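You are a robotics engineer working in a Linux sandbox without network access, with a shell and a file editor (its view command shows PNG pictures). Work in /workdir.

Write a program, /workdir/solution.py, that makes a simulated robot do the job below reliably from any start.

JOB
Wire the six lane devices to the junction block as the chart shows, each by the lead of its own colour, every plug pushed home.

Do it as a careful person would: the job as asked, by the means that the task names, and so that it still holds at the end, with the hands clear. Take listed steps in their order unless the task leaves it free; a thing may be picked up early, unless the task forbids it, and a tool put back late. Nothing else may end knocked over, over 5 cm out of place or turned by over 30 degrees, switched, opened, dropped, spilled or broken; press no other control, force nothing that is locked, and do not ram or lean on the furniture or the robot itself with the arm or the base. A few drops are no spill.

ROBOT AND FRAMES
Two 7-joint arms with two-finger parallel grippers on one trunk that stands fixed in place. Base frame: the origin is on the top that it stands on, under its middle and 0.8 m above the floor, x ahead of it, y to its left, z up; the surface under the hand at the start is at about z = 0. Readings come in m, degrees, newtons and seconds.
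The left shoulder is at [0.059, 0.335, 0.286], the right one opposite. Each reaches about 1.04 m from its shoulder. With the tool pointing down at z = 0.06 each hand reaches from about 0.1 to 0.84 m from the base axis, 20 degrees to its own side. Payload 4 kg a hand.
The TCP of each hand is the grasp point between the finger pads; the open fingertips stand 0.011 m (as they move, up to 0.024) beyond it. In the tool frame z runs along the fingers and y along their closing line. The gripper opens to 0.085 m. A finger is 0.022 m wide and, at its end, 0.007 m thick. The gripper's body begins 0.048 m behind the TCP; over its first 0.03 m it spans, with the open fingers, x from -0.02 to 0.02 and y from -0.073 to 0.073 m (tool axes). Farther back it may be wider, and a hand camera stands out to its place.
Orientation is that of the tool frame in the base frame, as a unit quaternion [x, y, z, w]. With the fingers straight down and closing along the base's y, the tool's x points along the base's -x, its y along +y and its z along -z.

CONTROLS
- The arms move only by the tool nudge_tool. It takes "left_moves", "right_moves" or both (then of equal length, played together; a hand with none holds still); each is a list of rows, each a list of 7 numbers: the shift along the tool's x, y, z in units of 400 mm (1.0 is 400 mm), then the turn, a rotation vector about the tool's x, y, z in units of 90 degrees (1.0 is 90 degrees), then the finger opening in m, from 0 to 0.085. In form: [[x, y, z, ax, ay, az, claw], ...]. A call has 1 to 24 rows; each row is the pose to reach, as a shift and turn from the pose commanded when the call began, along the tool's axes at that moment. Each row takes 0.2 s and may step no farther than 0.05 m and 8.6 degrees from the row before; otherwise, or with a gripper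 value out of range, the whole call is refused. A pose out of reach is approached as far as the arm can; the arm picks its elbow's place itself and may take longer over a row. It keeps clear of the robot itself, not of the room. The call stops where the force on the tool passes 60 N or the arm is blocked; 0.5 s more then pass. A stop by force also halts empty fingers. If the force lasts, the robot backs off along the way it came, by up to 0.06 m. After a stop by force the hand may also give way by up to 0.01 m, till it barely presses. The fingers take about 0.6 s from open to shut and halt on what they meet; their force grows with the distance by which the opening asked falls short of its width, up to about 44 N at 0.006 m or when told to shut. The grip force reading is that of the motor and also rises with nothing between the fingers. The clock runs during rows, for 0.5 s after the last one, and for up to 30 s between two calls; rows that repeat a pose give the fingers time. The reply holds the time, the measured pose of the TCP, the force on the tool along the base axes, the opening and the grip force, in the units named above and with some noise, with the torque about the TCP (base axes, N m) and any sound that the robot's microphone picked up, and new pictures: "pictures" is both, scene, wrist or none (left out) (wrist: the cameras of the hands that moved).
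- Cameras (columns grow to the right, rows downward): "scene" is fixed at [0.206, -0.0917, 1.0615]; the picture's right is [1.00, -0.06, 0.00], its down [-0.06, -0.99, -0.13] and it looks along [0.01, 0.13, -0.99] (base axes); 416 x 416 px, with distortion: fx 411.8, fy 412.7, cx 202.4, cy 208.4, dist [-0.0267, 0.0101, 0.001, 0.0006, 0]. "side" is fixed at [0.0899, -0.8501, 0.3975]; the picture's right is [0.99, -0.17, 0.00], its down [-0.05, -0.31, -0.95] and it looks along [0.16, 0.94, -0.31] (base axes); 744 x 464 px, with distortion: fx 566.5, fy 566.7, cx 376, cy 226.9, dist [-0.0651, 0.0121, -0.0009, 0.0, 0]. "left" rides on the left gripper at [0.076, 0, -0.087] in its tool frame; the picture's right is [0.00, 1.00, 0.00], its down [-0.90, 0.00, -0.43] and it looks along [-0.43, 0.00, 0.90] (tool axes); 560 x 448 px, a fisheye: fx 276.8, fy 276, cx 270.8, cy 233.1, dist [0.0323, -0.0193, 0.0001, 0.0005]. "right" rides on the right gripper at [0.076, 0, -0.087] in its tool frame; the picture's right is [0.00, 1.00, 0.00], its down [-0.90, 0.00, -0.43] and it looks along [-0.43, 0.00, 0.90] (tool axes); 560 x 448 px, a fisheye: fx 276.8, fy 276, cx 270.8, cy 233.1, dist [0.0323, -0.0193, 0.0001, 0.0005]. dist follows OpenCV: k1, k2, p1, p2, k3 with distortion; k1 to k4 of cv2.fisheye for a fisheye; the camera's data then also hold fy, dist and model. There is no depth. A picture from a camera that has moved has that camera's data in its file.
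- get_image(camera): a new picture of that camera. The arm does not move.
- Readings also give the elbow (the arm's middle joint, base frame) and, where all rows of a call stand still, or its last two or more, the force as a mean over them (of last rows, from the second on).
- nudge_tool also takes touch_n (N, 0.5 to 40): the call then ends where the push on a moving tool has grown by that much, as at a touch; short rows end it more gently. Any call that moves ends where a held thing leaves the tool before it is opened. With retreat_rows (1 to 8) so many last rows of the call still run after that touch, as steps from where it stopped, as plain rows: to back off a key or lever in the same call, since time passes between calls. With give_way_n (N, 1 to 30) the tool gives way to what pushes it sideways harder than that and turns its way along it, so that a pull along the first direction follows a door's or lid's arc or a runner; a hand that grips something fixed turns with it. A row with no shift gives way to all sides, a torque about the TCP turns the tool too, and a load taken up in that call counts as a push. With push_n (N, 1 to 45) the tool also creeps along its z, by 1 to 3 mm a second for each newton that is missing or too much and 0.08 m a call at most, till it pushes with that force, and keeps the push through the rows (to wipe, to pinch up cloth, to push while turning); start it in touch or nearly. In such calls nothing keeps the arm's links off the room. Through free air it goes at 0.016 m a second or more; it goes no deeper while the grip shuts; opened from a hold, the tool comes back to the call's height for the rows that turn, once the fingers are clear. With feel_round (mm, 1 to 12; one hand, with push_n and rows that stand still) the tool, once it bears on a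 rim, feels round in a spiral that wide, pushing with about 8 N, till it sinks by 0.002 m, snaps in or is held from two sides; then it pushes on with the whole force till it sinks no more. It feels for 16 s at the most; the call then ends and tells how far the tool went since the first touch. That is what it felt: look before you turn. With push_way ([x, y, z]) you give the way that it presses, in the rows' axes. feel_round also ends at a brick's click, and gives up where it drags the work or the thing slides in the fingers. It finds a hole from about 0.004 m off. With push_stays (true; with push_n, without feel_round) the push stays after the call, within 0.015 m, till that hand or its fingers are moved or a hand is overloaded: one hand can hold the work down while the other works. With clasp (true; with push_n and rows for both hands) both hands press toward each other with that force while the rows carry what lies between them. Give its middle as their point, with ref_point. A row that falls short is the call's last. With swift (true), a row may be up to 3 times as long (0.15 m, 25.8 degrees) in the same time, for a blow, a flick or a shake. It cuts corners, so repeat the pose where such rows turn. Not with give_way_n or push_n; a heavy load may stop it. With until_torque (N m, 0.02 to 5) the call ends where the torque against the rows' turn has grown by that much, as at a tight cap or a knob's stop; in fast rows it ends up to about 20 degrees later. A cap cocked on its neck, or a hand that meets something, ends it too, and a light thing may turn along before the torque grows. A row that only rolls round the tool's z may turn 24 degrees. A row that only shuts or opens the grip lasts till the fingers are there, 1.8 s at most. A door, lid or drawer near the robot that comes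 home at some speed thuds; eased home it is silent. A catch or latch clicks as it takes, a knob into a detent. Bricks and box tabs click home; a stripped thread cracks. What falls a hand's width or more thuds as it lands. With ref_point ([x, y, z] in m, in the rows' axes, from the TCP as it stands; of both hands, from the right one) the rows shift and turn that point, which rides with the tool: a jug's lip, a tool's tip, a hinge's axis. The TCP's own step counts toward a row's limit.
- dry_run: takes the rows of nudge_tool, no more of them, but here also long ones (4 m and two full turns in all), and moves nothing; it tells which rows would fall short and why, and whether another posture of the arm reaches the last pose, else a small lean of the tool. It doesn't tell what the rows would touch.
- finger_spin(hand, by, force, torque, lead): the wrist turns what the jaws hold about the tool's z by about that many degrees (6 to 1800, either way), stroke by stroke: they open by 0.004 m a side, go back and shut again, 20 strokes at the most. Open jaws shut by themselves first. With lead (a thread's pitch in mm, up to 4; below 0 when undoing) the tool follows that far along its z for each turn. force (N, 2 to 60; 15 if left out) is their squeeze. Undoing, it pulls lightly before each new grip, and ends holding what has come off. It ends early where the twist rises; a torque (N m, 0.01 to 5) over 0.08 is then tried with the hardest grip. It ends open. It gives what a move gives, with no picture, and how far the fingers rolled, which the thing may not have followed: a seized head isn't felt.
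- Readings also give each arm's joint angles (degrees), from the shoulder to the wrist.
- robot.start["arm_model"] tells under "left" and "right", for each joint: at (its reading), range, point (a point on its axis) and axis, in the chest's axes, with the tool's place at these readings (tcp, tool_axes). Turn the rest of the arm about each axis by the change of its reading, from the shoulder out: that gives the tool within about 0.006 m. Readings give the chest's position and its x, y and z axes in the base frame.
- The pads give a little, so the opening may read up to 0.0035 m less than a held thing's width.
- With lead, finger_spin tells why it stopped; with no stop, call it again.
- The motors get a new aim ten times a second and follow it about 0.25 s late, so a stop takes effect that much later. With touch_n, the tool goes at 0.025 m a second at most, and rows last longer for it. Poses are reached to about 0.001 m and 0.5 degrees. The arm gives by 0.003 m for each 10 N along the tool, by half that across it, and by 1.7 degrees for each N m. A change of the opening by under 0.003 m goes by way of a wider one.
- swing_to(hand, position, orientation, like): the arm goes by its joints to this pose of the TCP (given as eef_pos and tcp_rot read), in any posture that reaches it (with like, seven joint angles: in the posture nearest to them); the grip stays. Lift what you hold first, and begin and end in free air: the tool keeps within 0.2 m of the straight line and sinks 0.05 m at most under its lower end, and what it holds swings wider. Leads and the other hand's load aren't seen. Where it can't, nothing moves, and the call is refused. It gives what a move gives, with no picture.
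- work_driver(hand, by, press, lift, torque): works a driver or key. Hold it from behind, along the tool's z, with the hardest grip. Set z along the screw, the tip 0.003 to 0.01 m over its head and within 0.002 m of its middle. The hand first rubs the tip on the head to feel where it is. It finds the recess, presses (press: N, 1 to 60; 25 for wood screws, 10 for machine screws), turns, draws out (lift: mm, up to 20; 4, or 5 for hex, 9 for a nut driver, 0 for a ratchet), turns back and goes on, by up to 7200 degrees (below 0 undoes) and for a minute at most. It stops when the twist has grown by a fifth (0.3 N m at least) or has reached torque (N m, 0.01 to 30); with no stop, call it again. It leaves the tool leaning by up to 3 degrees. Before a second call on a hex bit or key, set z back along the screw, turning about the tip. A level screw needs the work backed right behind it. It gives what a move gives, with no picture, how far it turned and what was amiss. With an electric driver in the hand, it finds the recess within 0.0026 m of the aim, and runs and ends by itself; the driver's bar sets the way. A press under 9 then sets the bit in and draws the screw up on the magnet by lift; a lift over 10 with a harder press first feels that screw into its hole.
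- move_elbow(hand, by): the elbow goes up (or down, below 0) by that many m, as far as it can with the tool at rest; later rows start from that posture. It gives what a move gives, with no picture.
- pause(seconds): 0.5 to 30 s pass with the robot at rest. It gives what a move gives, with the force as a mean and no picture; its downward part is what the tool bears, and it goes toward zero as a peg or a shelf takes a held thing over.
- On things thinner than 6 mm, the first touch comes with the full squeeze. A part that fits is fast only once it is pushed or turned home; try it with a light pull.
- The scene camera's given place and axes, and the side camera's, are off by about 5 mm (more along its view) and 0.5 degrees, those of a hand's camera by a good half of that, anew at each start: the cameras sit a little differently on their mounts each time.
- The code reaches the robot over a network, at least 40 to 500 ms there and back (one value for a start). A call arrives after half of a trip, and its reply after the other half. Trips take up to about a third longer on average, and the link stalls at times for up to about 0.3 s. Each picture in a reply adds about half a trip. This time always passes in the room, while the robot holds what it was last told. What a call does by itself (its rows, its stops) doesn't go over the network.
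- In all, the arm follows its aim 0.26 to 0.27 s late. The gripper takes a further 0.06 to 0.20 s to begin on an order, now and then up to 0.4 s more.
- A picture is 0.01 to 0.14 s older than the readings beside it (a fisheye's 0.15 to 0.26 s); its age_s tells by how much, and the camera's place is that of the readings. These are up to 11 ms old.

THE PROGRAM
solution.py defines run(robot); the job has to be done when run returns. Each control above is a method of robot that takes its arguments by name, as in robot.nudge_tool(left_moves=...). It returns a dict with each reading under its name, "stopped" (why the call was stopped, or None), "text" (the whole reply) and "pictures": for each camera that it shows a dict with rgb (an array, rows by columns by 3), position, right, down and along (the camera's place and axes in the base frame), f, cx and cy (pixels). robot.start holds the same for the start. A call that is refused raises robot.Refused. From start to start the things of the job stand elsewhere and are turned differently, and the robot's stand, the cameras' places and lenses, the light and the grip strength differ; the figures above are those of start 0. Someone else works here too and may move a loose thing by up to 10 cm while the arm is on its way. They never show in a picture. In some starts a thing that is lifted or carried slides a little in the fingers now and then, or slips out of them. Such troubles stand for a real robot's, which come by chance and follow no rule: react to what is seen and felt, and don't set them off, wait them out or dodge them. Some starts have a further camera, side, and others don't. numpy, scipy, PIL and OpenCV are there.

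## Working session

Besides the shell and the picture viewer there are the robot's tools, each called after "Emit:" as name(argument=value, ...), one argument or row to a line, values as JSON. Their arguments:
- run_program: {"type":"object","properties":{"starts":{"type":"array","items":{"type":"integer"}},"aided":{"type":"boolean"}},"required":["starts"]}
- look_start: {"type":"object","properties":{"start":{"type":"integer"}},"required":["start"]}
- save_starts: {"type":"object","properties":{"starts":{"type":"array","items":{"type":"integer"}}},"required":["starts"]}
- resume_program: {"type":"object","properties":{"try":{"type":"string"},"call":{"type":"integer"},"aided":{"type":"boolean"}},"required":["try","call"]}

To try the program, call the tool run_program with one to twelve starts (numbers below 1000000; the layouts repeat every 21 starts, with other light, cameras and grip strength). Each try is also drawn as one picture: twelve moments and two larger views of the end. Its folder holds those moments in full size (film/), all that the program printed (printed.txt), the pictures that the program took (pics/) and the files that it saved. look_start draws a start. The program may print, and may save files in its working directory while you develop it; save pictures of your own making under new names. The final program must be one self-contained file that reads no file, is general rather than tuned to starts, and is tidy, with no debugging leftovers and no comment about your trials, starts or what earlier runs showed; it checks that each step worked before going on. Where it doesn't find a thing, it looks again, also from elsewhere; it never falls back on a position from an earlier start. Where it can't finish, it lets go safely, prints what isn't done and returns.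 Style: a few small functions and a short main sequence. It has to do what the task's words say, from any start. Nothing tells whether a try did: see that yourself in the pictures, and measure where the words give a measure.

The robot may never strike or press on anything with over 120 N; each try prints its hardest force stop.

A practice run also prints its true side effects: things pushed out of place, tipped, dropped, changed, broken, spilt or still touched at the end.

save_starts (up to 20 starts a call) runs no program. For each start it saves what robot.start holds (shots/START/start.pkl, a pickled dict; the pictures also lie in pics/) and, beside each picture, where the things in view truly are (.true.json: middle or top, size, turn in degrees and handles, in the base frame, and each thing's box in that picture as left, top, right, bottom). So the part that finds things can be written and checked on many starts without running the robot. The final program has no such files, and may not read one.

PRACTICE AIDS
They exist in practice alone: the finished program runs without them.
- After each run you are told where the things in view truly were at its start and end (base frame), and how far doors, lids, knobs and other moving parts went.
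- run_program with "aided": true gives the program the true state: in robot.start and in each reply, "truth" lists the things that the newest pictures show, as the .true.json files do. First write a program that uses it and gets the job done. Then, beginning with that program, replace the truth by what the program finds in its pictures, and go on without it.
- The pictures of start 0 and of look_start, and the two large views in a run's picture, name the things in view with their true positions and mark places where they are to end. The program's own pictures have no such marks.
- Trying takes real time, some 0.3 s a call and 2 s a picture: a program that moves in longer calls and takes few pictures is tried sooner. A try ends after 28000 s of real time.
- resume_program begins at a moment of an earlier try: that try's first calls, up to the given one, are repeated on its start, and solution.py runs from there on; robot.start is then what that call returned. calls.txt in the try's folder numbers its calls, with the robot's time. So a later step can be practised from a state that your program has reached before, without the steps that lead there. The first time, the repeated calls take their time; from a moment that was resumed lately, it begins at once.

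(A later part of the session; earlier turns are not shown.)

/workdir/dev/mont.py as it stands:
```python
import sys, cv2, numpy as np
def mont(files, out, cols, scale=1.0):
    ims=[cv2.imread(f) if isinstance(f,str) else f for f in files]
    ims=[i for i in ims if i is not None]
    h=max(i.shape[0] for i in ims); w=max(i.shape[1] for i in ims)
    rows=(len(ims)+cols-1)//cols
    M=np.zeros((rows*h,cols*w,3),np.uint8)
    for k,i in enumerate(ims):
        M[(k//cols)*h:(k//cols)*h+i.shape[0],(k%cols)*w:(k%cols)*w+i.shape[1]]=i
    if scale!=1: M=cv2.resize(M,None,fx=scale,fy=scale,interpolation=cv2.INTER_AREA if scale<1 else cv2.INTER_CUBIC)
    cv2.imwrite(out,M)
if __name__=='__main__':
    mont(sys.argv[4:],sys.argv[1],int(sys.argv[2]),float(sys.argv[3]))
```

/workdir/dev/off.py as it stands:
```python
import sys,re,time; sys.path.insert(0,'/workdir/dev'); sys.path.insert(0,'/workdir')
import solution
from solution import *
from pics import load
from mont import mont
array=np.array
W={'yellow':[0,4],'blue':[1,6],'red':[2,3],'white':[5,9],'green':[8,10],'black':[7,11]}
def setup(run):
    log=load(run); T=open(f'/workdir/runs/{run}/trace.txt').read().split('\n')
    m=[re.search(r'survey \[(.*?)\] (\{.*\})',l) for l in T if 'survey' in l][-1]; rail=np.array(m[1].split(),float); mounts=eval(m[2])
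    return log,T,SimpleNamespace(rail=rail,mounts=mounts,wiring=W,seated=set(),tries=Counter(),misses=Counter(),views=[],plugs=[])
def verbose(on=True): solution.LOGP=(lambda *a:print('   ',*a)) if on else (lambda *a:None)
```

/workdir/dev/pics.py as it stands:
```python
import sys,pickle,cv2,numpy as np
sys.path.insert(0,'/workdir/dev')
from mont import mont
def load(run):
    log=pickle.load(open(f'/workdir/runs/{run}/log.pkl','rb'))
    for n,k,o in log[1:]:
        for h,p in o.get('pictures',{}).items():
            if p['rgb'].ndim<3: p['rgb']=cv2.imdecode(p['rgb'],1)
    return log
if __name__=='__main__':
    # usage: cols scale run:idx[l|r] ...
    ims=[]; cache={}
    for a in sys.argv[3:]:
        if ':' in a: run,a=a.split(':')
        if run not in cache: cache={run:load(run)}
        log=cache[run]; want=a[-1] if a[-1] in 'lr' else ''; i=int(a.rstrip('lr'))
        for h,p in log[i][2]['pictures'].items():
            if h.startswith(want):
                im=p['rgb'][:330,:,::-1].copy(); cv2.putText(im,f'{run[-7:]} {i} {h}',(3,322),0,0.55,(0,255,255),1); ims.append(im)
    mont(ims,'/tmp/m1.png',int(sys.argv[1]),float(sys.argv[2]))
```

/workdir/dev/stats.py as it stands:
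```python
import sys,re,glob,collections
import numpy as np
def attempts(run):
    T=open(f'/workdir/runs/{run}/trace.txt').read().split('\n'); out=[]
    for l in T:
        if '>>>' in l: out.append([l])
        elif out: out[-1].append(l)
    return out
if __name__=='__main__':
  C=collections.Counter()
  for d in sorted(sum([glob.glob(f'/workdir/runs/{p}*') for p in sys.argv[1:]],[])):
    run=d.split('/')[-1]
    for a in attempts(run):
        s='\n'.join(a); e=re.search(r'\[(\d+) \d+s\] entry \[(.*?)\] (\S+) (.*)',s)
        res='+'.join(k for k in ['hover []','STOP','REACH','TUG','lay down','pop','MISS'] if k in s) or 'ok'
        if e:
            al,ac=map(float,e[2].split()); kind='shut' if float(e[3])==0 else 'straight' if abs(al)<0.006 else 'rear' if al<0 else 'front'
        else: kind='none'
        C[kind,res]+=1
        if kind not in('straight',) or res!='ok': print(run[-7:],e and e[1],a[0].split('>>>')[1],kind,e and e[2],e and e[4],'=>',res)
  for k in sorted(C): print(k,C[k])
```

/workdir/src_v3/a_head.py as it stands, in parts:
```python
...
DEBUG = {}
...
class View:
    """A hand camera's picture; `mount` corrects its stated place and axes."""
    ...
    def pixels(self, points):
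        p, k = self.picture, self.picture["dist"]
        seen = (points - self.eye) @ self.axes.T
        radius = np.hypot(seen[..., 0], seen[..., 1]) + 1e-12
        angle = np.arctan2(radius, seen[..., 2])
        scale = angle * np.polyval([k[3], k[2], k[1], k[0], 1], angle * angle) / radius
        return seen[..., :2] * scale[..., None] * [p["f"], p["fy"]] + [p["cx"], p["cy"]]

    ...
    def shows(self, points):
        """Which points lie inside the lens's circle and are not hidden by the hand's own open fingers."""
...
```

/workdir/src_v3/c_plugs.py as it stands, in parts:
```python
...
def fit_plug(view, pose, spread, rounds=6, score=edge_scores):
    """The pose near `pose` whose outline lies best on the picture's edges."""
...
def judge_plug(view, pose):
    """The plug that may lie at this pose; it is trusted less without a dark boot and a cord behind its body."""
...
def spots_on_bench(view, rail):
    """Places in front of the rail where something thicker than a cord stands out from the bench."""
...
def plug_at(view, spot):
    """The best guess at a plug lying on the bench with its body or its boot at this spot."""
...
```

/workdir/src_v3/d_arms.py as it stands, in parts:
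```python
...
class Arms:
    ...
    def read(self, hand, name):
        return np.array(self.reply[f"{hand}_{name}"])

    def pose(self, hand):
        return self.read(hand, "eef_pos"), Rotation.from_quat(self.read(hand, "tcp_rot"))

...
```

```bash
cd /workdir && cat > dev/tr.sh <<'E'
#!/bin/sh
# compact trace: only what is unusual
for r in "$@"; do echo "== $r"; python3 - "$r" <<'P'
import sys,re,os
T=open(f'/workdir/runs/{sys.argv[1]}/trace.txt').read().split('\n'); out=[]; dry=0
for k,l in enumerate(T):
    nxt=T[k+1] if k+1<len(T) else ''
    if 'DRY' in l: dry+=1; continue
    if any(s in l for s in (' costs ','pull True',' hover [(',' survey ',"{'yellow",' rail ',' straight ')) or (' plugs ' in l and not os.environ.get('PLUGS')): continue
    if ' push ' in l and 'snap' in l: continue
    if 'STOP' in l and ' push ' in nxt: continue
    if ' grip ' in l and 'lean=0, flip=0' in l: continue
    if 'home?' in l and not os.environ.get('HOME_'): continue
    m=re.search(r' down \[(.*?)\]',l)
    if m and float(m[1].split()[2])<0.0025: continue
    m=re.search(r' pick \[(.*?)\] (\S+)',l)
    if m and abs(float(m[2])-0.016)<0.001 and max(abs(float(x)) for x in m[1].split())<0.004: continue
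    if 'entry [0. 0.] 0.024 behind 0 ' in l and 'lean=0, flip=0' in l: continue
    l=re.sub(r'stopped in row \d+ |; the commanded pose.*|Grip\(hand=\S+ lean=0, flip=0\)|behind 0 ','',l).replace('the force on the tool changed by as much as was asked','touch')
    l=re.sub(r'^\[(\d+) \d+s\]',r'\1',l)[:200]
    if dry: l+=f' (dry {dry})'; dry=0
    if '>>>' in l or not out: out.append(l)
    else: out[-1]+=' | '+l
print('\n'.join(o for o in out if '|' in o))
P
done
E
sh dev/tr.sh 014_start59 014_start62 014_start65 014_start54 014_start55 014_start56 014_start57 014_start58 014_start60 014_start61; tail -32 runs/014_start59/trace.txt | cut -c1-200
```

```text
== 014_start59
126 >>> black 7 | 131 entry [0.043 0.007] 0.0  | 143 push [-0.0111 -0.0526  0.0526] [-19.3  -2.    6.4] None | 145 pull False [-0.0033 -0.0012 -0.0002] [-1.7  0.7  0.3] [-0.7 -0.5 -1.7] None | 150 push [-0.0112 -0.0567  0.0514] [-1.1 -0.9 -0.2] None | 152 pull False [-0.0035 -0.0005 -0.0009] [-0.3  1.1 -0.1] [-0.6 -0.3 -0.1] None | 153 lay down [ 0.3682 -0.2177  0.031 ] 0.0 | 156 STOP (right hand): touch | 158 MISS
241 >>> blue 6 | 246 entry [ 0.04 -0.  ] 0.024  | 270 END 11 12 | 
== 014_start62
134 >>> white 5 | 139 entry [-0.016 -0.   ] 0.024 
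240 >>> blue 1 | 244 hover [] | 248 entry [0.043 0.021] 0.0  | 253 STOP (left hand): touch | 256 MISS
257 >>> blue 1 | 262 entry [0.043 0.021] 0.0  | 285 push [-0.0144  0.31    0.05  ] [ 5.4 -1.2  0.3] None | 290 FELT 0 True | 295 push [-0.0182 -0.0847  0.05  ] [ 3.1  1.2 -0.1] None | 300 FELT 8 True | 302 END 12 13 | 
== 014_start65
32 >>> white 9 | 34 grip Grip(hand='right', lean=-24, flip=0) | 37 entry [0. 0.] 0.024 Grip(hand='right', lean=-24, flip=0) | 41 lay down [ 0.3102 -0.2159  0.0324] 0.0 | 46 MISS
88 >>> red 2 | 93 entry [0.012 0.   ] 0.024 
131 >>> white 5 | 136 entry [ 0.004 -0.   ] 0.024 
152 >>> white 9 | 157 entry [-0.012  0.   ] 0.024 
173 >>> black 7 | 190 pull False [-0.0017  0.      0.0002] [ 1.1  2.5 -4.5] [ 7.9  2.8 -9. ] None | 191 HEARD pop | 195 push [-0.0146 -0.051   0.0508] [ 3.7  0.7 -4.9] None
202 >>> black 11 | 207 entry [-0.004  0.   ] 0.024 
223 >>> blue 6 | 225 grip Grip(hand='left', lean=-12, flip=0) | 228 entry [-0.012  0.   ] 0.024 Grip(hand='left', lean=-12, flip=0) | 234 lay down [0.3223 0.1041 0.0322] 0.0 | 237 STOP (left hand): touch | 239 MISS
261 >>> blue 1 | 263 grip Grip(hand='left', lean=-12, flip=0) | 266 entry [0. 0.] 0.024 Grip(hand='left', lean=-12, flip=0) | 270 lay down [0.3225 0.2001 0.0322] 0.0 | 275 MISS
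297 >>> blue 6 | 324 push [-0.019  -0.0511  0.0532] [-0.8 -0.4  0.7] None | 329 FELT 7 True | 331 END 12 15 | 
== 014_start54
131 >>> yellow 4 | 136 entry [ 0.043 -0.007] 0.0 
231 >>> blue 6 | 236 entry [0.043 0.028] 0.0  | 260 push [-0.02   -0.0521  0.0521] [-0.9  0.8 -0.1] None | 265 FELT 7 True | 267 END 12 12 | 
== 014_start55
69 >>> white 9 | 77 lay down [ 0.3192 -0.2495  0.031 ] 0.0 | 82 MISS
103 >>> green 8 | 118 pull False [-0.0002  0.     -0.0002] [ 1.9 -2.4 -6.3] [ 4.3 -1.8 -6.5] None | 119 HEARD pop | 123 push [-0.0165 -0.0856  0.054 ] [-0.6  0.8 -2.4] None
130 >>> white 5 | 135 entry [ 0.043 -0.021] 0.0 
251 >>> blue 1 | 256 entry [0.043 0.007] 0.0  | 275 END 12 13 | 
== 014_start56
114 >>> black 11 | 131 pull False [ 0.0001 -0.0001  0.0001] [ 2.7 -2.6 -0.7] [ 5.5 -1.9 -2.9] None | 132 HEARD pop | 136 push [-0.0154 -0.3099  0.0531] [-0.4 -0.9 -2.3] None
200 >>> blue 6 | 205 entry [0.004 0.   ] 0.024 
221 >>> blue 1 | 226 entry [-0.036 -0.   ] 0.024 
243 >>> black 7 | 270 push [-0.0196 -0.0509  0.0497] [-0.7  0.   0.4] None | 275 FELT 7 True | 277 END 12 12 | 
== 014_start57
10 >>> yellow 0 | 15 entry [-0.004  0.   ] 0.024 
190 >>> green 8 | 195 entry [ 0.043 -0.007] 0.0 
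235 >>> blue 6 | 240 entry [ 0.008 -0.   ] 0.024  | 258 END 12 12 | 
== 014_start58
130 >>> white 9 | 135 entry [-0.012  0.   ] 0.024 
208 >>> blue 6 | 213 entry [ 0.012 -0.   ] 0.024 
229 >>> blue 1 | 251 END 12 12 | 
== 014_start60
70 >>> yellow 4 | 75 entry [ 0.043 -0.014] 0.0  | 92 STOP (left hand): touch
237 >>> blue 6 | 242 entry [0.043 0.014] 0.0  | 267 push [-0.0206  0.31    0.0521] [-1.5 -0.7 -0.4] None | 272 FELT 0 True | 277 push [-0.0189  0.0509  0.0529] [ 0.1 -1.1  0.3] None | 282 FELT 4 True | 284 END 12 12 | 
== 014_start61
10 >>> white 9 | 15 entry [0.036 0.   ] 0.024 
31 >>> black 11 | 45 push [-0.019  -0.3104  0.0515] [ 8.1 -2.2 -2.4] None | 47 pull False [-0.0088  0.0005  0.0003] [ 7.  -3.7 -1.2] [0.3 0.2 0.5] None | 52 push [-0.0154 -0.3105  0.053 ] [-1.7  0.2  0.3] None
156 >>> yellow 4 | 161 entry [ 0.043 -0.014] 0.0 
180 >>> blue 1 | 182 grip Grip(hand='left', lean=-12, flip=0)
221 >>> black 7 | 226 entry [ 0.04 -0.  ] 0.024 
241 >>> yellow 0 | 246 entry [ 0.036 -0.   ] 0.024  | 265 END 12 12 | 
[239 607s] plugs blu(359,217,65)69
[240 615s] plugs blu(359,217,65)69 gre(360,-26,11)43
[241 625s] plugs blu(359,217,65)69 gre(360,-26,11)43
[241 625s] costs blu6:4.39 gre8:4.53
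[241 625s] >>> blue 6
[243 635s] grip Grip(hand='left', lean=0, flip=0)
[245 638s] hover [([0.3596, 0.2159, 0.008, 65.2438, 0.0], 0.74), ([0.3597, 0.216, 0.008, 65.1891, 0.0], 0.74), ([0.3596, 0.2158, 0.008, 65.2654, 0.0], 0.74)]
[245 638s] straight 134 best [16] misses 0
[246 638s] entry [ 0.04 -0.  ] 0.024 behind 0 Grip(hand='left', lean=0, flip=0)
[249 646s] down [0.0014 0.0007 0.0004] [ 0.3 -0.1  0.7]
[251 650s] pick [0.0021 0.0008 0.0001] 0.0161 [0.1 0.  0.7]
[257 673s] STOP stopped in row 2 (left hand): the force on the tool changed by as much as was asked; the commanded pose now lies on the row's line, as far along as the tool got
[257 673s] push [-0.0169 -0.0173  0.0521] [-0.7 -0.4 -0.5] snap
[259 676s] pull True [-0.0003  0.0001 -0.0002] [ 0.   0.1 -0.1] [ 5.5 -0.8 -1.6] None
[263 685s] plugs 
[264 695s] plugs 
[265 706s] plugs 
[266 718s] plugs 
[267 726s] plugs 
[268 738s] home? 0 yellow yellow 0.75 [-0.0009 -0.0008  4.2846] [0.75 0.13 6.92 0.14 0.07]
[268 738s] home? 4 yellow yellow 0.76 [-0.0006 -0.0003 -1.684 ] [0.76 0.22 7.87 0.1  0.05]
[268 738s] home? 1 blue blue 0.71 [-0.0003 -0.0005  2.1248] [0.71 0.19 6.27 0.15 0.09]
[268 738s] home? 6 blue blue 0.72 [ 0.0003 -0.0007 -3.587 ] [0.72 0.07 6.23 0.1  0.07]
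[268 738s] home? 2 red red 0.75 [ 0.0001 -0.0002 -0.4941] [0.75 0.02 5.5  0.18 0.14]
[268 738s] home? 3 red red 0.73 [ 0.0002 -0.0006 -0.8526] [0.73 0.02 5.12 0.11 0.09]
[268 738s] home? 5 white white 0.77 [ 0.0003 -0.0005 -4.1616] [ 0.77  0.   10.73  0.01  0.  ]
[268 738s] home? 9 white white 0.81 [-0.0002 -0.0001  0.2359] [0.81 0.   8.88 0.11 0.08]
[268 738s] home? 8 green white 0.0 [-0.0009  0.0031 -4.0002] [0.31 0.49 1.38 0.8  0.78]
[268 738s] home? 10 green green 0.62 [-0.0005 -0.0003 -0.5211] [0.62 0.19 3.53 0.18 0.14]
[268 738s] home? 7 black blue 0.55 [-0.001  -0.0004  1.18  ] [0.72 0.63 2.2  0.21 0.18]
[268 738s] home? 11 black black 0.67 [-0.0007  0.0003 -0.2006] [0.67 0.   3.5  0.09 0.06]
[270 741s] END 11 12
```

```bash
cd /workdir && grep -n -A9 '>>> yellow 0' runs/014_start62/trace.txt | cut -c1-170 | grep -v hover; grep -e '^\[2[789][0-9] ' runs/014_start62/trace.txt | grep -v -e STOP | cut -c1-170; grep -e ' plugs ' -e '>>>' runs/014_start59/trace.txt | cut -c1-250 | tail -22;  python3 dev/pics.py 2 1.25 014_start59:10r 239r 263r 263l 265r 266r
```

```text
134:[219 559s] >>> yellow 0
135-[221 568s] grip Grip(hand='left', lean=0, flip=0)
137-[223 570s] straight 0 best [0] misses 0
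138-[224 570s] entry [0. 0.] 0.024 behind 0 Grip(hand='left', lean=0, flip=0)
139-[226 574s] down [ 0.0002  0.0009 -0.0006] [0.1 0.3 0.3]
140-[227 575s] pick [ 0.0002  0.0009 -0.0004] 0.016 [1.1 0.3 0.5]
141-[232 586s] STOP stopped in row 2 (left hand): the force on the tool changed by as much as was asked; the commanded pose now lies on the row's line, as far along as th
142-[232 586s] push [-0.0167  0.31    0.0507] [ 0.  -0.9 -2.8] snap
143-[234 588s] pull True [-0.0003  0.0001 -0.0002] [ 0.1  0.3 -3. ] [ 7.3 -1.5 -6.3] None
[273 685s] push [-0.0144  0.24    0.0515] [ 0.8  0.5 -2.9] snap
[275 687s] pull True [-0.0005 -0.0002 -0.0004] [ 1.1  0.4 -5.9] [ 6.6  0.3 -8.2] None
[279 695s] home? 0 yellow yellow 0.75 [-0.0026 -0.0014  5.7909] [0.75 0.04 7.06 0.14 0.07]
[285 704s] push [-0.0144  0.31    0.05  ] [ 5.4 -1.2  0.3] None
[287 706s] pull True [-0.0014 -0.0001 -0.0001] [ 5.8 -1.3 -0.8] [ 9.1 -1.5 -2.6] None
[290 713s] FELT 0 True
[290 713s] home? 4 yellow yellow 0.72 [-0.001   0.0006 -2.1009] [0.72 0.05 9.43 0.07 0.03]
[290 713s] home? 1 blue blue 0.69 [-0.0006  0.0005  0.5925] [0.69 0.18 6.96 0.14 0.1 ]
[290 713s] home? 6 blue blue 0.7 [-0.0002  0.0003 -3.7948] [0.7  0.06 7.02 0.1  0.07]
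[290 713s] home? 2 red red 0.72 [-0.0006  0.0002  0.0247] [0.72 0.01 5.21 0.17 0.13]
[290 713s] home? 3 red red 0.7 [-0.0008  0.0006 -1.2928] [0.7  0.03 6.04 0.11 0.07]
[290 713s] home? 5 white white 0.75 [-0.0007  0.0007 -5.3876] [ 0.75  0.   12.56  0.05  0.01]
[290 713s] home? 9 white white 0.78 [-0.0003 -0.     -0.0342] [0.78 0.   8.63 0.1  0.07]
[290 713s] home? 8 green green 0.62 [-0.0018 -0.0012  2.328 ] [0.67 0.48 4.56 0.11 0.1 ]
[295 721s] push [-0.0182 -0.0847  0.05  ] [ 3.1  1.2 -0.1] None
[297 724s] pull True [-0.001  -0.0004  0.    ] [3.3 2.3 1.2] [8.9 3.8 0.1] None
[87 237s] >>> white 5
[107 288s] plugs bla(338,-260,-21)86 bla(330,-346,-3)84 whi(387,-310,-21)80 blu(349,217,23)74 blu(321,292,20)72 gre(355,-33,-17)68 gre(335,-132,-3)68
[107 288s] >>> black 11
[126 333s] plugs bla(339,-261,-12)86 whi(388,-310,-31)79 gre(335,-133,-4)75 blu(349,217,24)71 blu(321,291,19)71 gre(355,-33,-17)68
[126 333s] >>> black 7
[159 422s] plugs bla(355,-220,29)86 gre(335,-132,-3)73 whi(378,-311,-42)72 blu(321,292,20)71 blu(349,218,23)70 gre(353,-33,-19)65
[159 422s] >>> black 7
[180 468s] plugs whi(377,-310,-42)77 gre(335,-132,-4)74 blu(349,217,24)74 blu(321,291,20)71 gre(354,-33,-18)66
[180 468s] >>> white 9
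[199 509s] plugs gre(335,-133,-4)72 blu(322,291,20)71 blu(349,217,23)71 gre(354,-34,-18)70
[199 509s] >>> blue 1
[219 555s] plugs blu(353,215,45)73 gre(335,-133,-5)73 gre(354,-33,-17)70
[219 555s] >>> green 10
[239 607s] plugs blu(359,217,65)69
[240 615s] plugs blu(359,217,65)69 gre(360,-26,11)43
[241 625s] plugs blu(359,217,65)69 gre(360,-26,11)43
[241 625s] >>> blue 6
[263 685s] plugs 
[264 695s] plugs 
[265 706s] plugs 
[266 718s] plugs 
[267 726s] plugs 
```

View /tmp/m1.png

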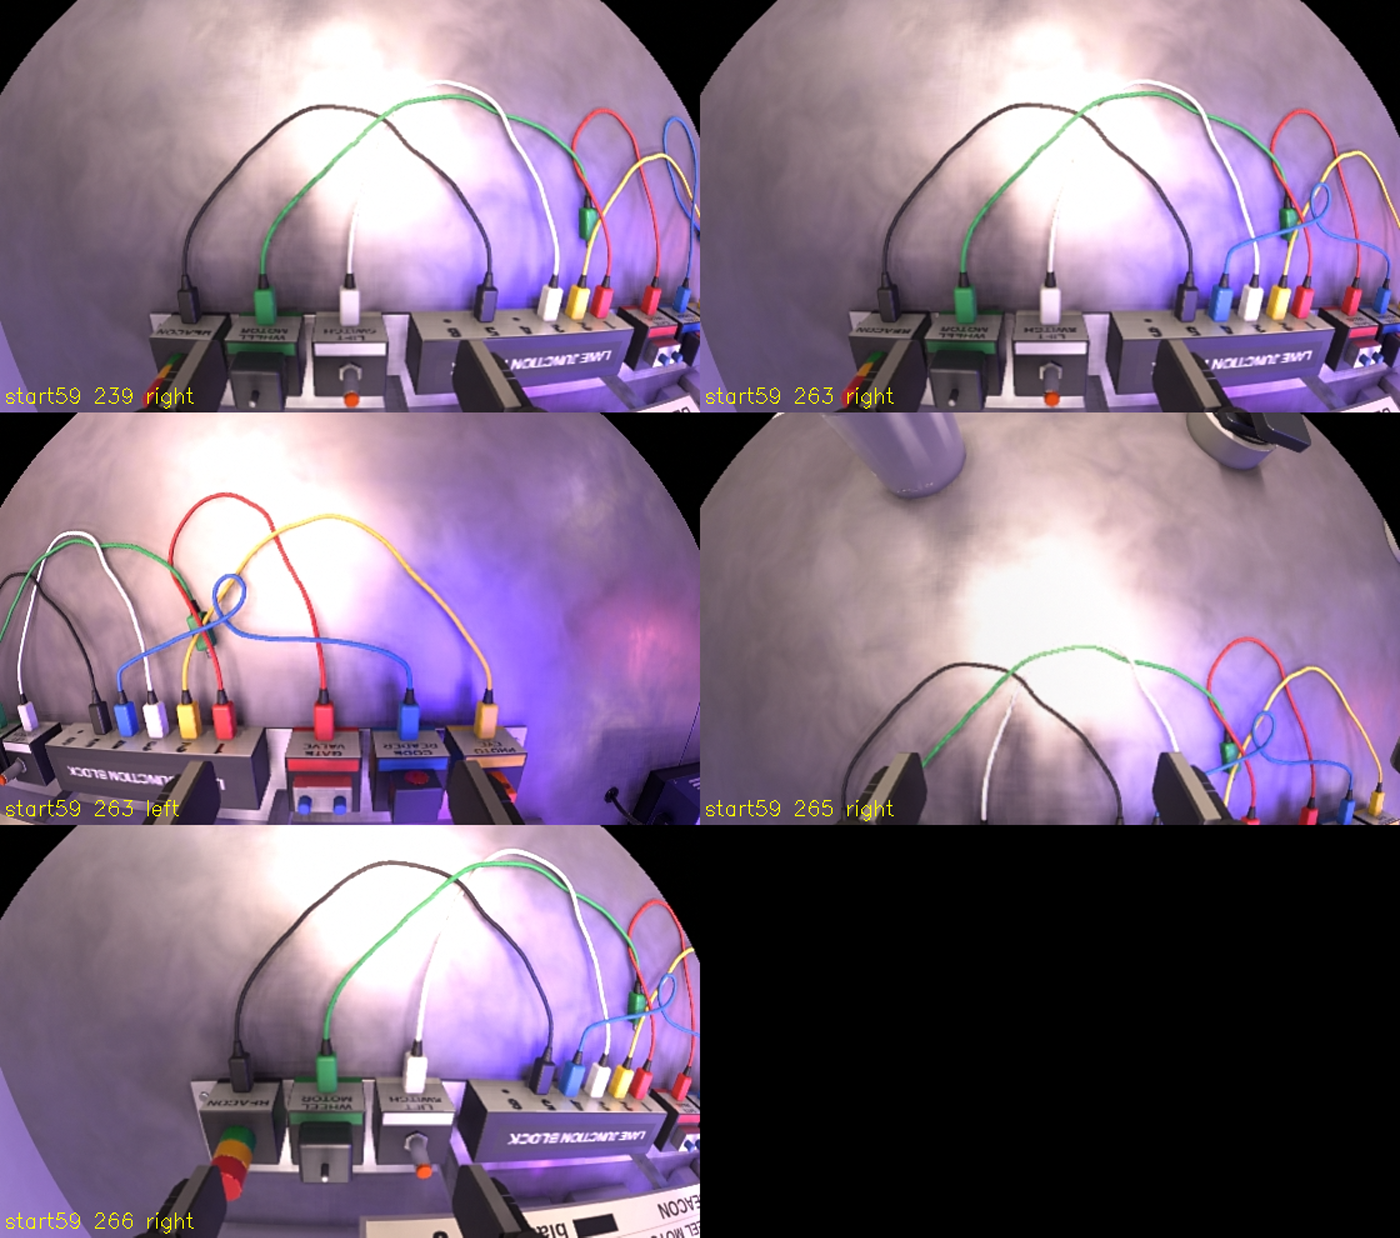

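```bash
cd /workdir && grep -e ' plugs ' -e '>>>' -e costs runs/014_start59/trace.txt | cut -c1-280 | head -32; cat dev/states.py; python3 dev/states.py 8 014_start59
```

```text
[11 54s] plugs bla(333,-267,-3)86 bla(330,-346,-3)84 whi(387,-311,-7)82 red(398,11,3)81 gre(334,-52,4)81 yel(356,144,10)78 red(400,-70,1)78 yel(366,65,9)77 gre(335,-132,1)76 blu(350,217,21)73 blu(321,291,18)71 whi(394,-231,-6)59
[11 54s] costs bla7:3.12 bla11:3.11 whi9:3.99 red2:3.66 gre8:4.44 yel0:3.32 red3:4.68 yel4:3.10 gre10:6.08 blu6:5.27 blu1:3.99 whi5:6.60
[11 54s] >>> yellow 4
[30 100s] plugs bla(333,-267,-2)86 bla(330,-346,-4)84 whi(387,-311,-8)82 gre(334,-55,-3)81 red(398,11,4)80 yel(358,143,27)80 red(401,-69,3)77 gre(334,-132,1)74 blu(322,291,21)72 blu(350,217,21)72 whi(395,-231,-4)60
[30 100s] costs bla7:3.11 bla11:3.10 whi9:3.89 gre8:4.89 red2:3.09 yel0:3.35 red3:5.69 gre10:6.08 blu1:4.20 blu6:5.26 whi5:6.58
[30 100s] >>> red 2
[49 147s] plugs bla(333,-266,-2)86 bla(330,-347,-4)84 whi(387,-311,-7)81 yel(358,143,30)79 gre(335,-132,0)77 red(401,-69,3)77 whi(396,-231,-18)76 blu(349,217,20)73 blu(322,291,20)71 gre(335,-51,-7)68
[49 147s] costs bla7:3.00 bla11:3.00 whi9:3.98 yel0:2.98 gre10:5.85 red3:3.26 whi5:6.48 blu6:4.85 blu1:4.08 gre8:5.36
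[49 147s] >>> yellow 0
[68 191s] plugs bla(334,-267,-3)86 bla(330,-346,-3)84 whi(387,-312,-17)84 gre(334,-49,-7)80 red(400,-69,4)78 blu(349,217,21)75 gre(334,-132,1)74 blu(321,291,18)72 whi(396,-231,-3)61
[68 191s] costs bla7:3.01 bla11:3.00 whi9:3.80 gre8:4.97 red3:2.99 blu6:5.15 gre10:6.06 blu1:3.01 whi5:6.51
[68 191s] >>> red 3
[87 237s] plugs bla(334,-267,-3)86 bla(330,-346,-3)83 whi(387,-311,-7)82 whi(395,-231,-12)78 gre(335,-132,1)76 blu(349,217,24)71 blu(322,291,21)71 gre(355,-33,-17)70
[87 237s] costs bla7:3.42 bla11:3.42 whi9:4.35 whi5:3.41 gre10:5.58 blu6:4.41 blu1:3.41 gre8:3.66
[87 237s] >>> white 5
[107 288s] plugs bla(338,-260,-21)86 bla(330,-346,-3)84 whi(387,-310,-21)80 blu(349,217,23)74 blu(321,292,20)72 gre(355,-33,-17)68 gre(335,-132,-3)68
[107 288s] costs bla7:3.57 bla11:3.57 whi9:3.59 blu6:4.57 blu1:3.57 gre8:3.89 gre10:5.88
[107 288s] >>> black 11
[126 333s] plugs bla(339,-261,-12)86 whi(388,-310,-31)79 gre(335,-133,-4)75 blu(349,217,24)71 blu(321,291,19)71 gre(355,-33,-17)68
[126 333s] costs bla7:3.62 whi9:3.98 gre10:5.87 blu6:4.62 blu1:3.62 gre8:3.96
[126 333s] >>> black 7
[159 422s] plugs bla(355,-220,29)86 gre(335,-132,-3)73 whi(378,-311,-42)72 blu(321,292,20)71 blu(349,218,23)70 gre(353,-33,-19)65
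[159 422s] costs bla7:3.13 gre10:4.87 whi9:3.27 blu1:3.14 blu6:4.13 gre8:3.61
[159 422s] >>> black 7
[180 468s] plugs whi(377,-310,-42)77 gre(335,-132,-4)74 blu(349,217,24)74 blu(321,291,20)71 gre(354,-33,-18)66
[180 468s] costs whi9:2.95 gre10:4.75 blu6:3.96 blu1:2.96 gre8:3.33
[180 468s] >>> white 9
[199 509s] plugs gre(335,-133,-4)72 blu(322,291,20)71 blu(349,217,23)71 gre(354,-34,-18)70
[199 509s] costs gre10:2.91 blu1:2.90 blu6:3.90 gre8:3.22
[199 509s] >>> blue 1
[219 555s] plugs blu(353,215,45)73 gre(335,-133,-5)73 gre(354,-33,-17)70
[219 555s] costs blu6:3.74 gre10:2.83 gre8:3.15
import sys; sys.path.insert(0,'/workdir/dev')
from off import *
from stats import attempts
FULL={c[:3]:c for c in COLOURS}
def states(run):
    """yield (call idx, job, views, plugs, (colour,socket) chosen) for each overview"""
    log,T,job=setup(run); seated=set(); cur=None; idxs=[]
    for l in T:
        m=re.match(r'\[(\d+) \d+s\] (.*)',l)
        if not m: continue
        i,b=int(m[1]),m[2]
        if b.startswith('plugs'):
            idxs.append(i)
            plugs=[Plug(np.array([float(x)/1000,float(y)/1000,0.008,float(a),0]),FULL[c],float(t)/100) for c,x,y,a,t in re.findall(r'(\w+)\((-?\d+),(-?\d+),(-?\d+)\)(\d+)',b)]
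        elif b.startswith('>>>'):
            cur=int(b.split()[2]); job.seated=set(seated)
            yield idxs[0],job,[View(p,job.mounts[h]) for k in idxs for h,p in log[k][2]['pictures'].items()],plugs,(b.split()[1],cur)
            idxs=[]; seated.add(cur)
        elif b.startswith('MISS'): seated.discard(cur)
        elif b.startswith('FELT'): (seated.add if 'True' in b else seated.discard)(int(b.split()[1]))
G=grid([0.0,0.45,0.006],[0,-0.002,0],[-0.002,0,0],450,170)
def topdown(job,views):
    pts=place(job.rail,G); best=np.full(G.shape[:2],9.); im=np.zeros(G.shape,np.float32)
    for v in views[:2]:
        d=np.where(v.shows(pts),np.linalg.norm(pts-v.eye,axis=-1),9); k=d<best; im[k]=v.colours(pts)[k]; best[k]=d[k]
    return im.astype(np.uint8)[:,:,::-1].copy()
def px(job,p):
    q=seen_from(job.rail,np.c_[p[:,:2],np.zeros(len(p))]); return np.c_[(0.45-q[:,1])/0.002,-q[:,0]/0.002].round().astype(np.int32)
if __name__=='__main__':
  ims=[]
  for run in sys.argv[2:]:
    for n,(i,job,views,plugs,ch) in enumerate(states(run)):
        if n%int(sys.argv[1])!=1%int(sys.argv[1]): continue
        im=topdown(job,views)
        for c in COLOURS:
            s=[seated_pose(job,k) for k in W[c] if k in job.seated]; lo=[p.pose for p in plugs if p.colour==c]
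            if s and len(s+lo)==2:
                for q in px(job,cord_between(*(s+lo)))[::3]: cv2.circle(im,tuple(map(int,q)),1,(255,0,255) if lo else (255,255,0),-1)
        cv2.putText(im,f'{run[-2:]} {i} {ch}',(2,165),0,0.45,(0,255,255),1); ims.append(im)
  mont(ims,'/tmp/m1.png',4,0.9)
```

```bash
cd /workdir && cat > /tmp/a.py <<'E'
import sys; sys.path.insert(0,'/workdir/dev')
from off import *
verbose(False)
cases=[('014_start59',[239,240,241,263,264,265,266,267,268],[0.359,-0.025,0.008,15,0])]
ims=[]
for run,idxs,pose in cases:
    log,T,job=setup(run); pose=np.array(pose,float)
    for i in idxs:
        for h,p in log[i][2]['pictures'].items():
            v=View(p,job.mounts[h])
            if not v.shows(pose[:3]): continue
            spots=[s for s in spots_on_bench(v,job.rail) if np.linalg.norm(s[:2]-pose[:2])<0.03]
            out=[plug_at(v,s) for s in spots]
            q=judge_plug(v,pose); j=np.array(DEBUG['judge'][:5]).round(2)
            f=judge_plug(v,fit_plug(v,pose,[0.002,0.002,0,5,0]))
            print(i,h,'true',q.colour,round(q.trust,2),j,'refit',f.colour,round(f.trust,2),((f.pose-pose)*[1000,1000,0,1,0])[[0,1,3]].round(),'|',[(o.colour[:3],round(float(o.trust),2),((o.pose-pose)*[1000,1000,0,1,0])[[0,1,3]].round().tolist()) for o in out])
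            u=v.pixels(pose[:3]).astype(int); im=np.pad(p['rgb'],((40,40),(40,40),(0,0)))[u[1]:u[1]+80,u[0]:u[0]+80,::-1]; im=cv2.resize(im,None,fx=2.5,fy=2.5,interpolation=cv2.INTER_CUBIC); cv2.putText(im,f'{i}{h[0]}',(2,14),0,0.5,(0,255,255),1); ims.append(im)
mont(ims,'/tmp/m1.png',6,1)
E
python3 /tmp/a.py
```

```text
239 right true green 0.26 [0.75 0.08 4.09 0.46 0.39] refit green 0.27 [ 2.  1. -3.] | [('gre', 0.28, [2.0, 1.0, -3.0])]
239 left true yellow 0.0 [0.71 0.59 2.58 0.69 0.64] refit yellow 0.0 [ 1.  1. -1.] | [('yel', 0.0, [1.0, 1.0, -0.0]), ('yel', 0.0, [1.0, 1.0, -0.0])]
240 right true green 0.34 [0.77 0.09 3.63 0.44 0.32] refit green 0.43 [ 1. -1. -3.] | [('gre', 0.41, [1.0, -1.0, -5.0])]
240 left true yellow 0.0 [0.7  0.22 1.63 1.17 1.23] refit yellow 0.0 [ 1.  1. -5.] | [('yel', 0.15, [-28.0, -0.0, -159.0]), ('red', 0.0, [6.0, 7.0, 8.0])]
241 right true green 0.23 [0.77 0.19 4.5  0.47 0.43] refit green 0.21 [ 2.  1. -3.] | [('gre', 0.23, [2.0, 1.0, -3.0])]
241 left true green 0.11 [0.71 0.51 4.55 0.41 0.38] refit green 0.16 [ 1.  1. -4.] | [('gre', 0.2, [1.0, 0.0, -3.0])]
263 right true green 0.2 [0.74 0.29 3.41 0.54 0.43] refit green 0.13 [ 2.  0. -2.] | [('gre', 0.12, [2.0, -0.0, -2.0])]
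263 left true black 0.0 [0.69 0.4  2.47 0.82 0.84] refit black 0.0 [1. 0. 2.] | [('bla', 0.09, [-4.0, 7.0, 23.0]), ('bla', 0.0, [1.0, 0.0, 1.0])]
264 right true green 0.07 [0.73 0.31 3.17 0.58 0.55] refit green 0.19 [ 1. -2. -5.] | [('gre', 0.12, [2.0, -3.0, -20.0]), ('red', 0.0, [-10.0, 7.0, 26.0])]
264 left true yellow 0.0 [0.69 0.77 1.77 1.41 1.22] refit white 0.0 [ 1.  0. -0.] | [('red', 0.0, [0.0, 4.0, 12.0]), ('whi', 0.0, [1.0, 7.0, -8.0])]
265 right true green 0.18 [0.74 0.09 3.96 0.48 0.47] refit green 0.24 [2. 0. 1.] | [('gre', 0.25, [2.0, 0.0, 1.0])]
265 left true black 0.0 [0.73 0.18 3.22 0.66 0.6 ] refit black 0.08 [ 0. -0. -0.] | [('bla', 0.05, [0.0, -0.0, -1.0]), ('whi', 0.0, [-27.0, 30.0, 140.0])]
266 right true green 0.12 [0.73 0.27 3.3  0.57 0.51] refit green 0.17 [ 1. -1.  1.] | [('gre', 0.17, [3.0, 1.0, -7.0])]
266 left true black 0.0 [0.67 0.27 2.43 0.94 0.92] refit yellow 0.0 [ 1.  0. -2.] | [('yel', 0.0, [2.0, 0.0, -1.0]), ('red', 0.0, [-2.0, 7.0, 14.0])]
268 right true green 0.16 [0.72 0.4  3.12 0.65 0.48] refit green 0.09 [ 1. -0. -0.] | [('gre', 0.06, [1.0, -0.0, -12.0])]
268 left true black 0.0 [0.64 0.44 2.44 1.03 1.  ] refit black 0.0 [2. 0. 0.] | [('yel', 0.09, [-26.0, 23.0, 121.0]), ('bla', 0.06, [-4.0, 7.0, 25.0])]
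```

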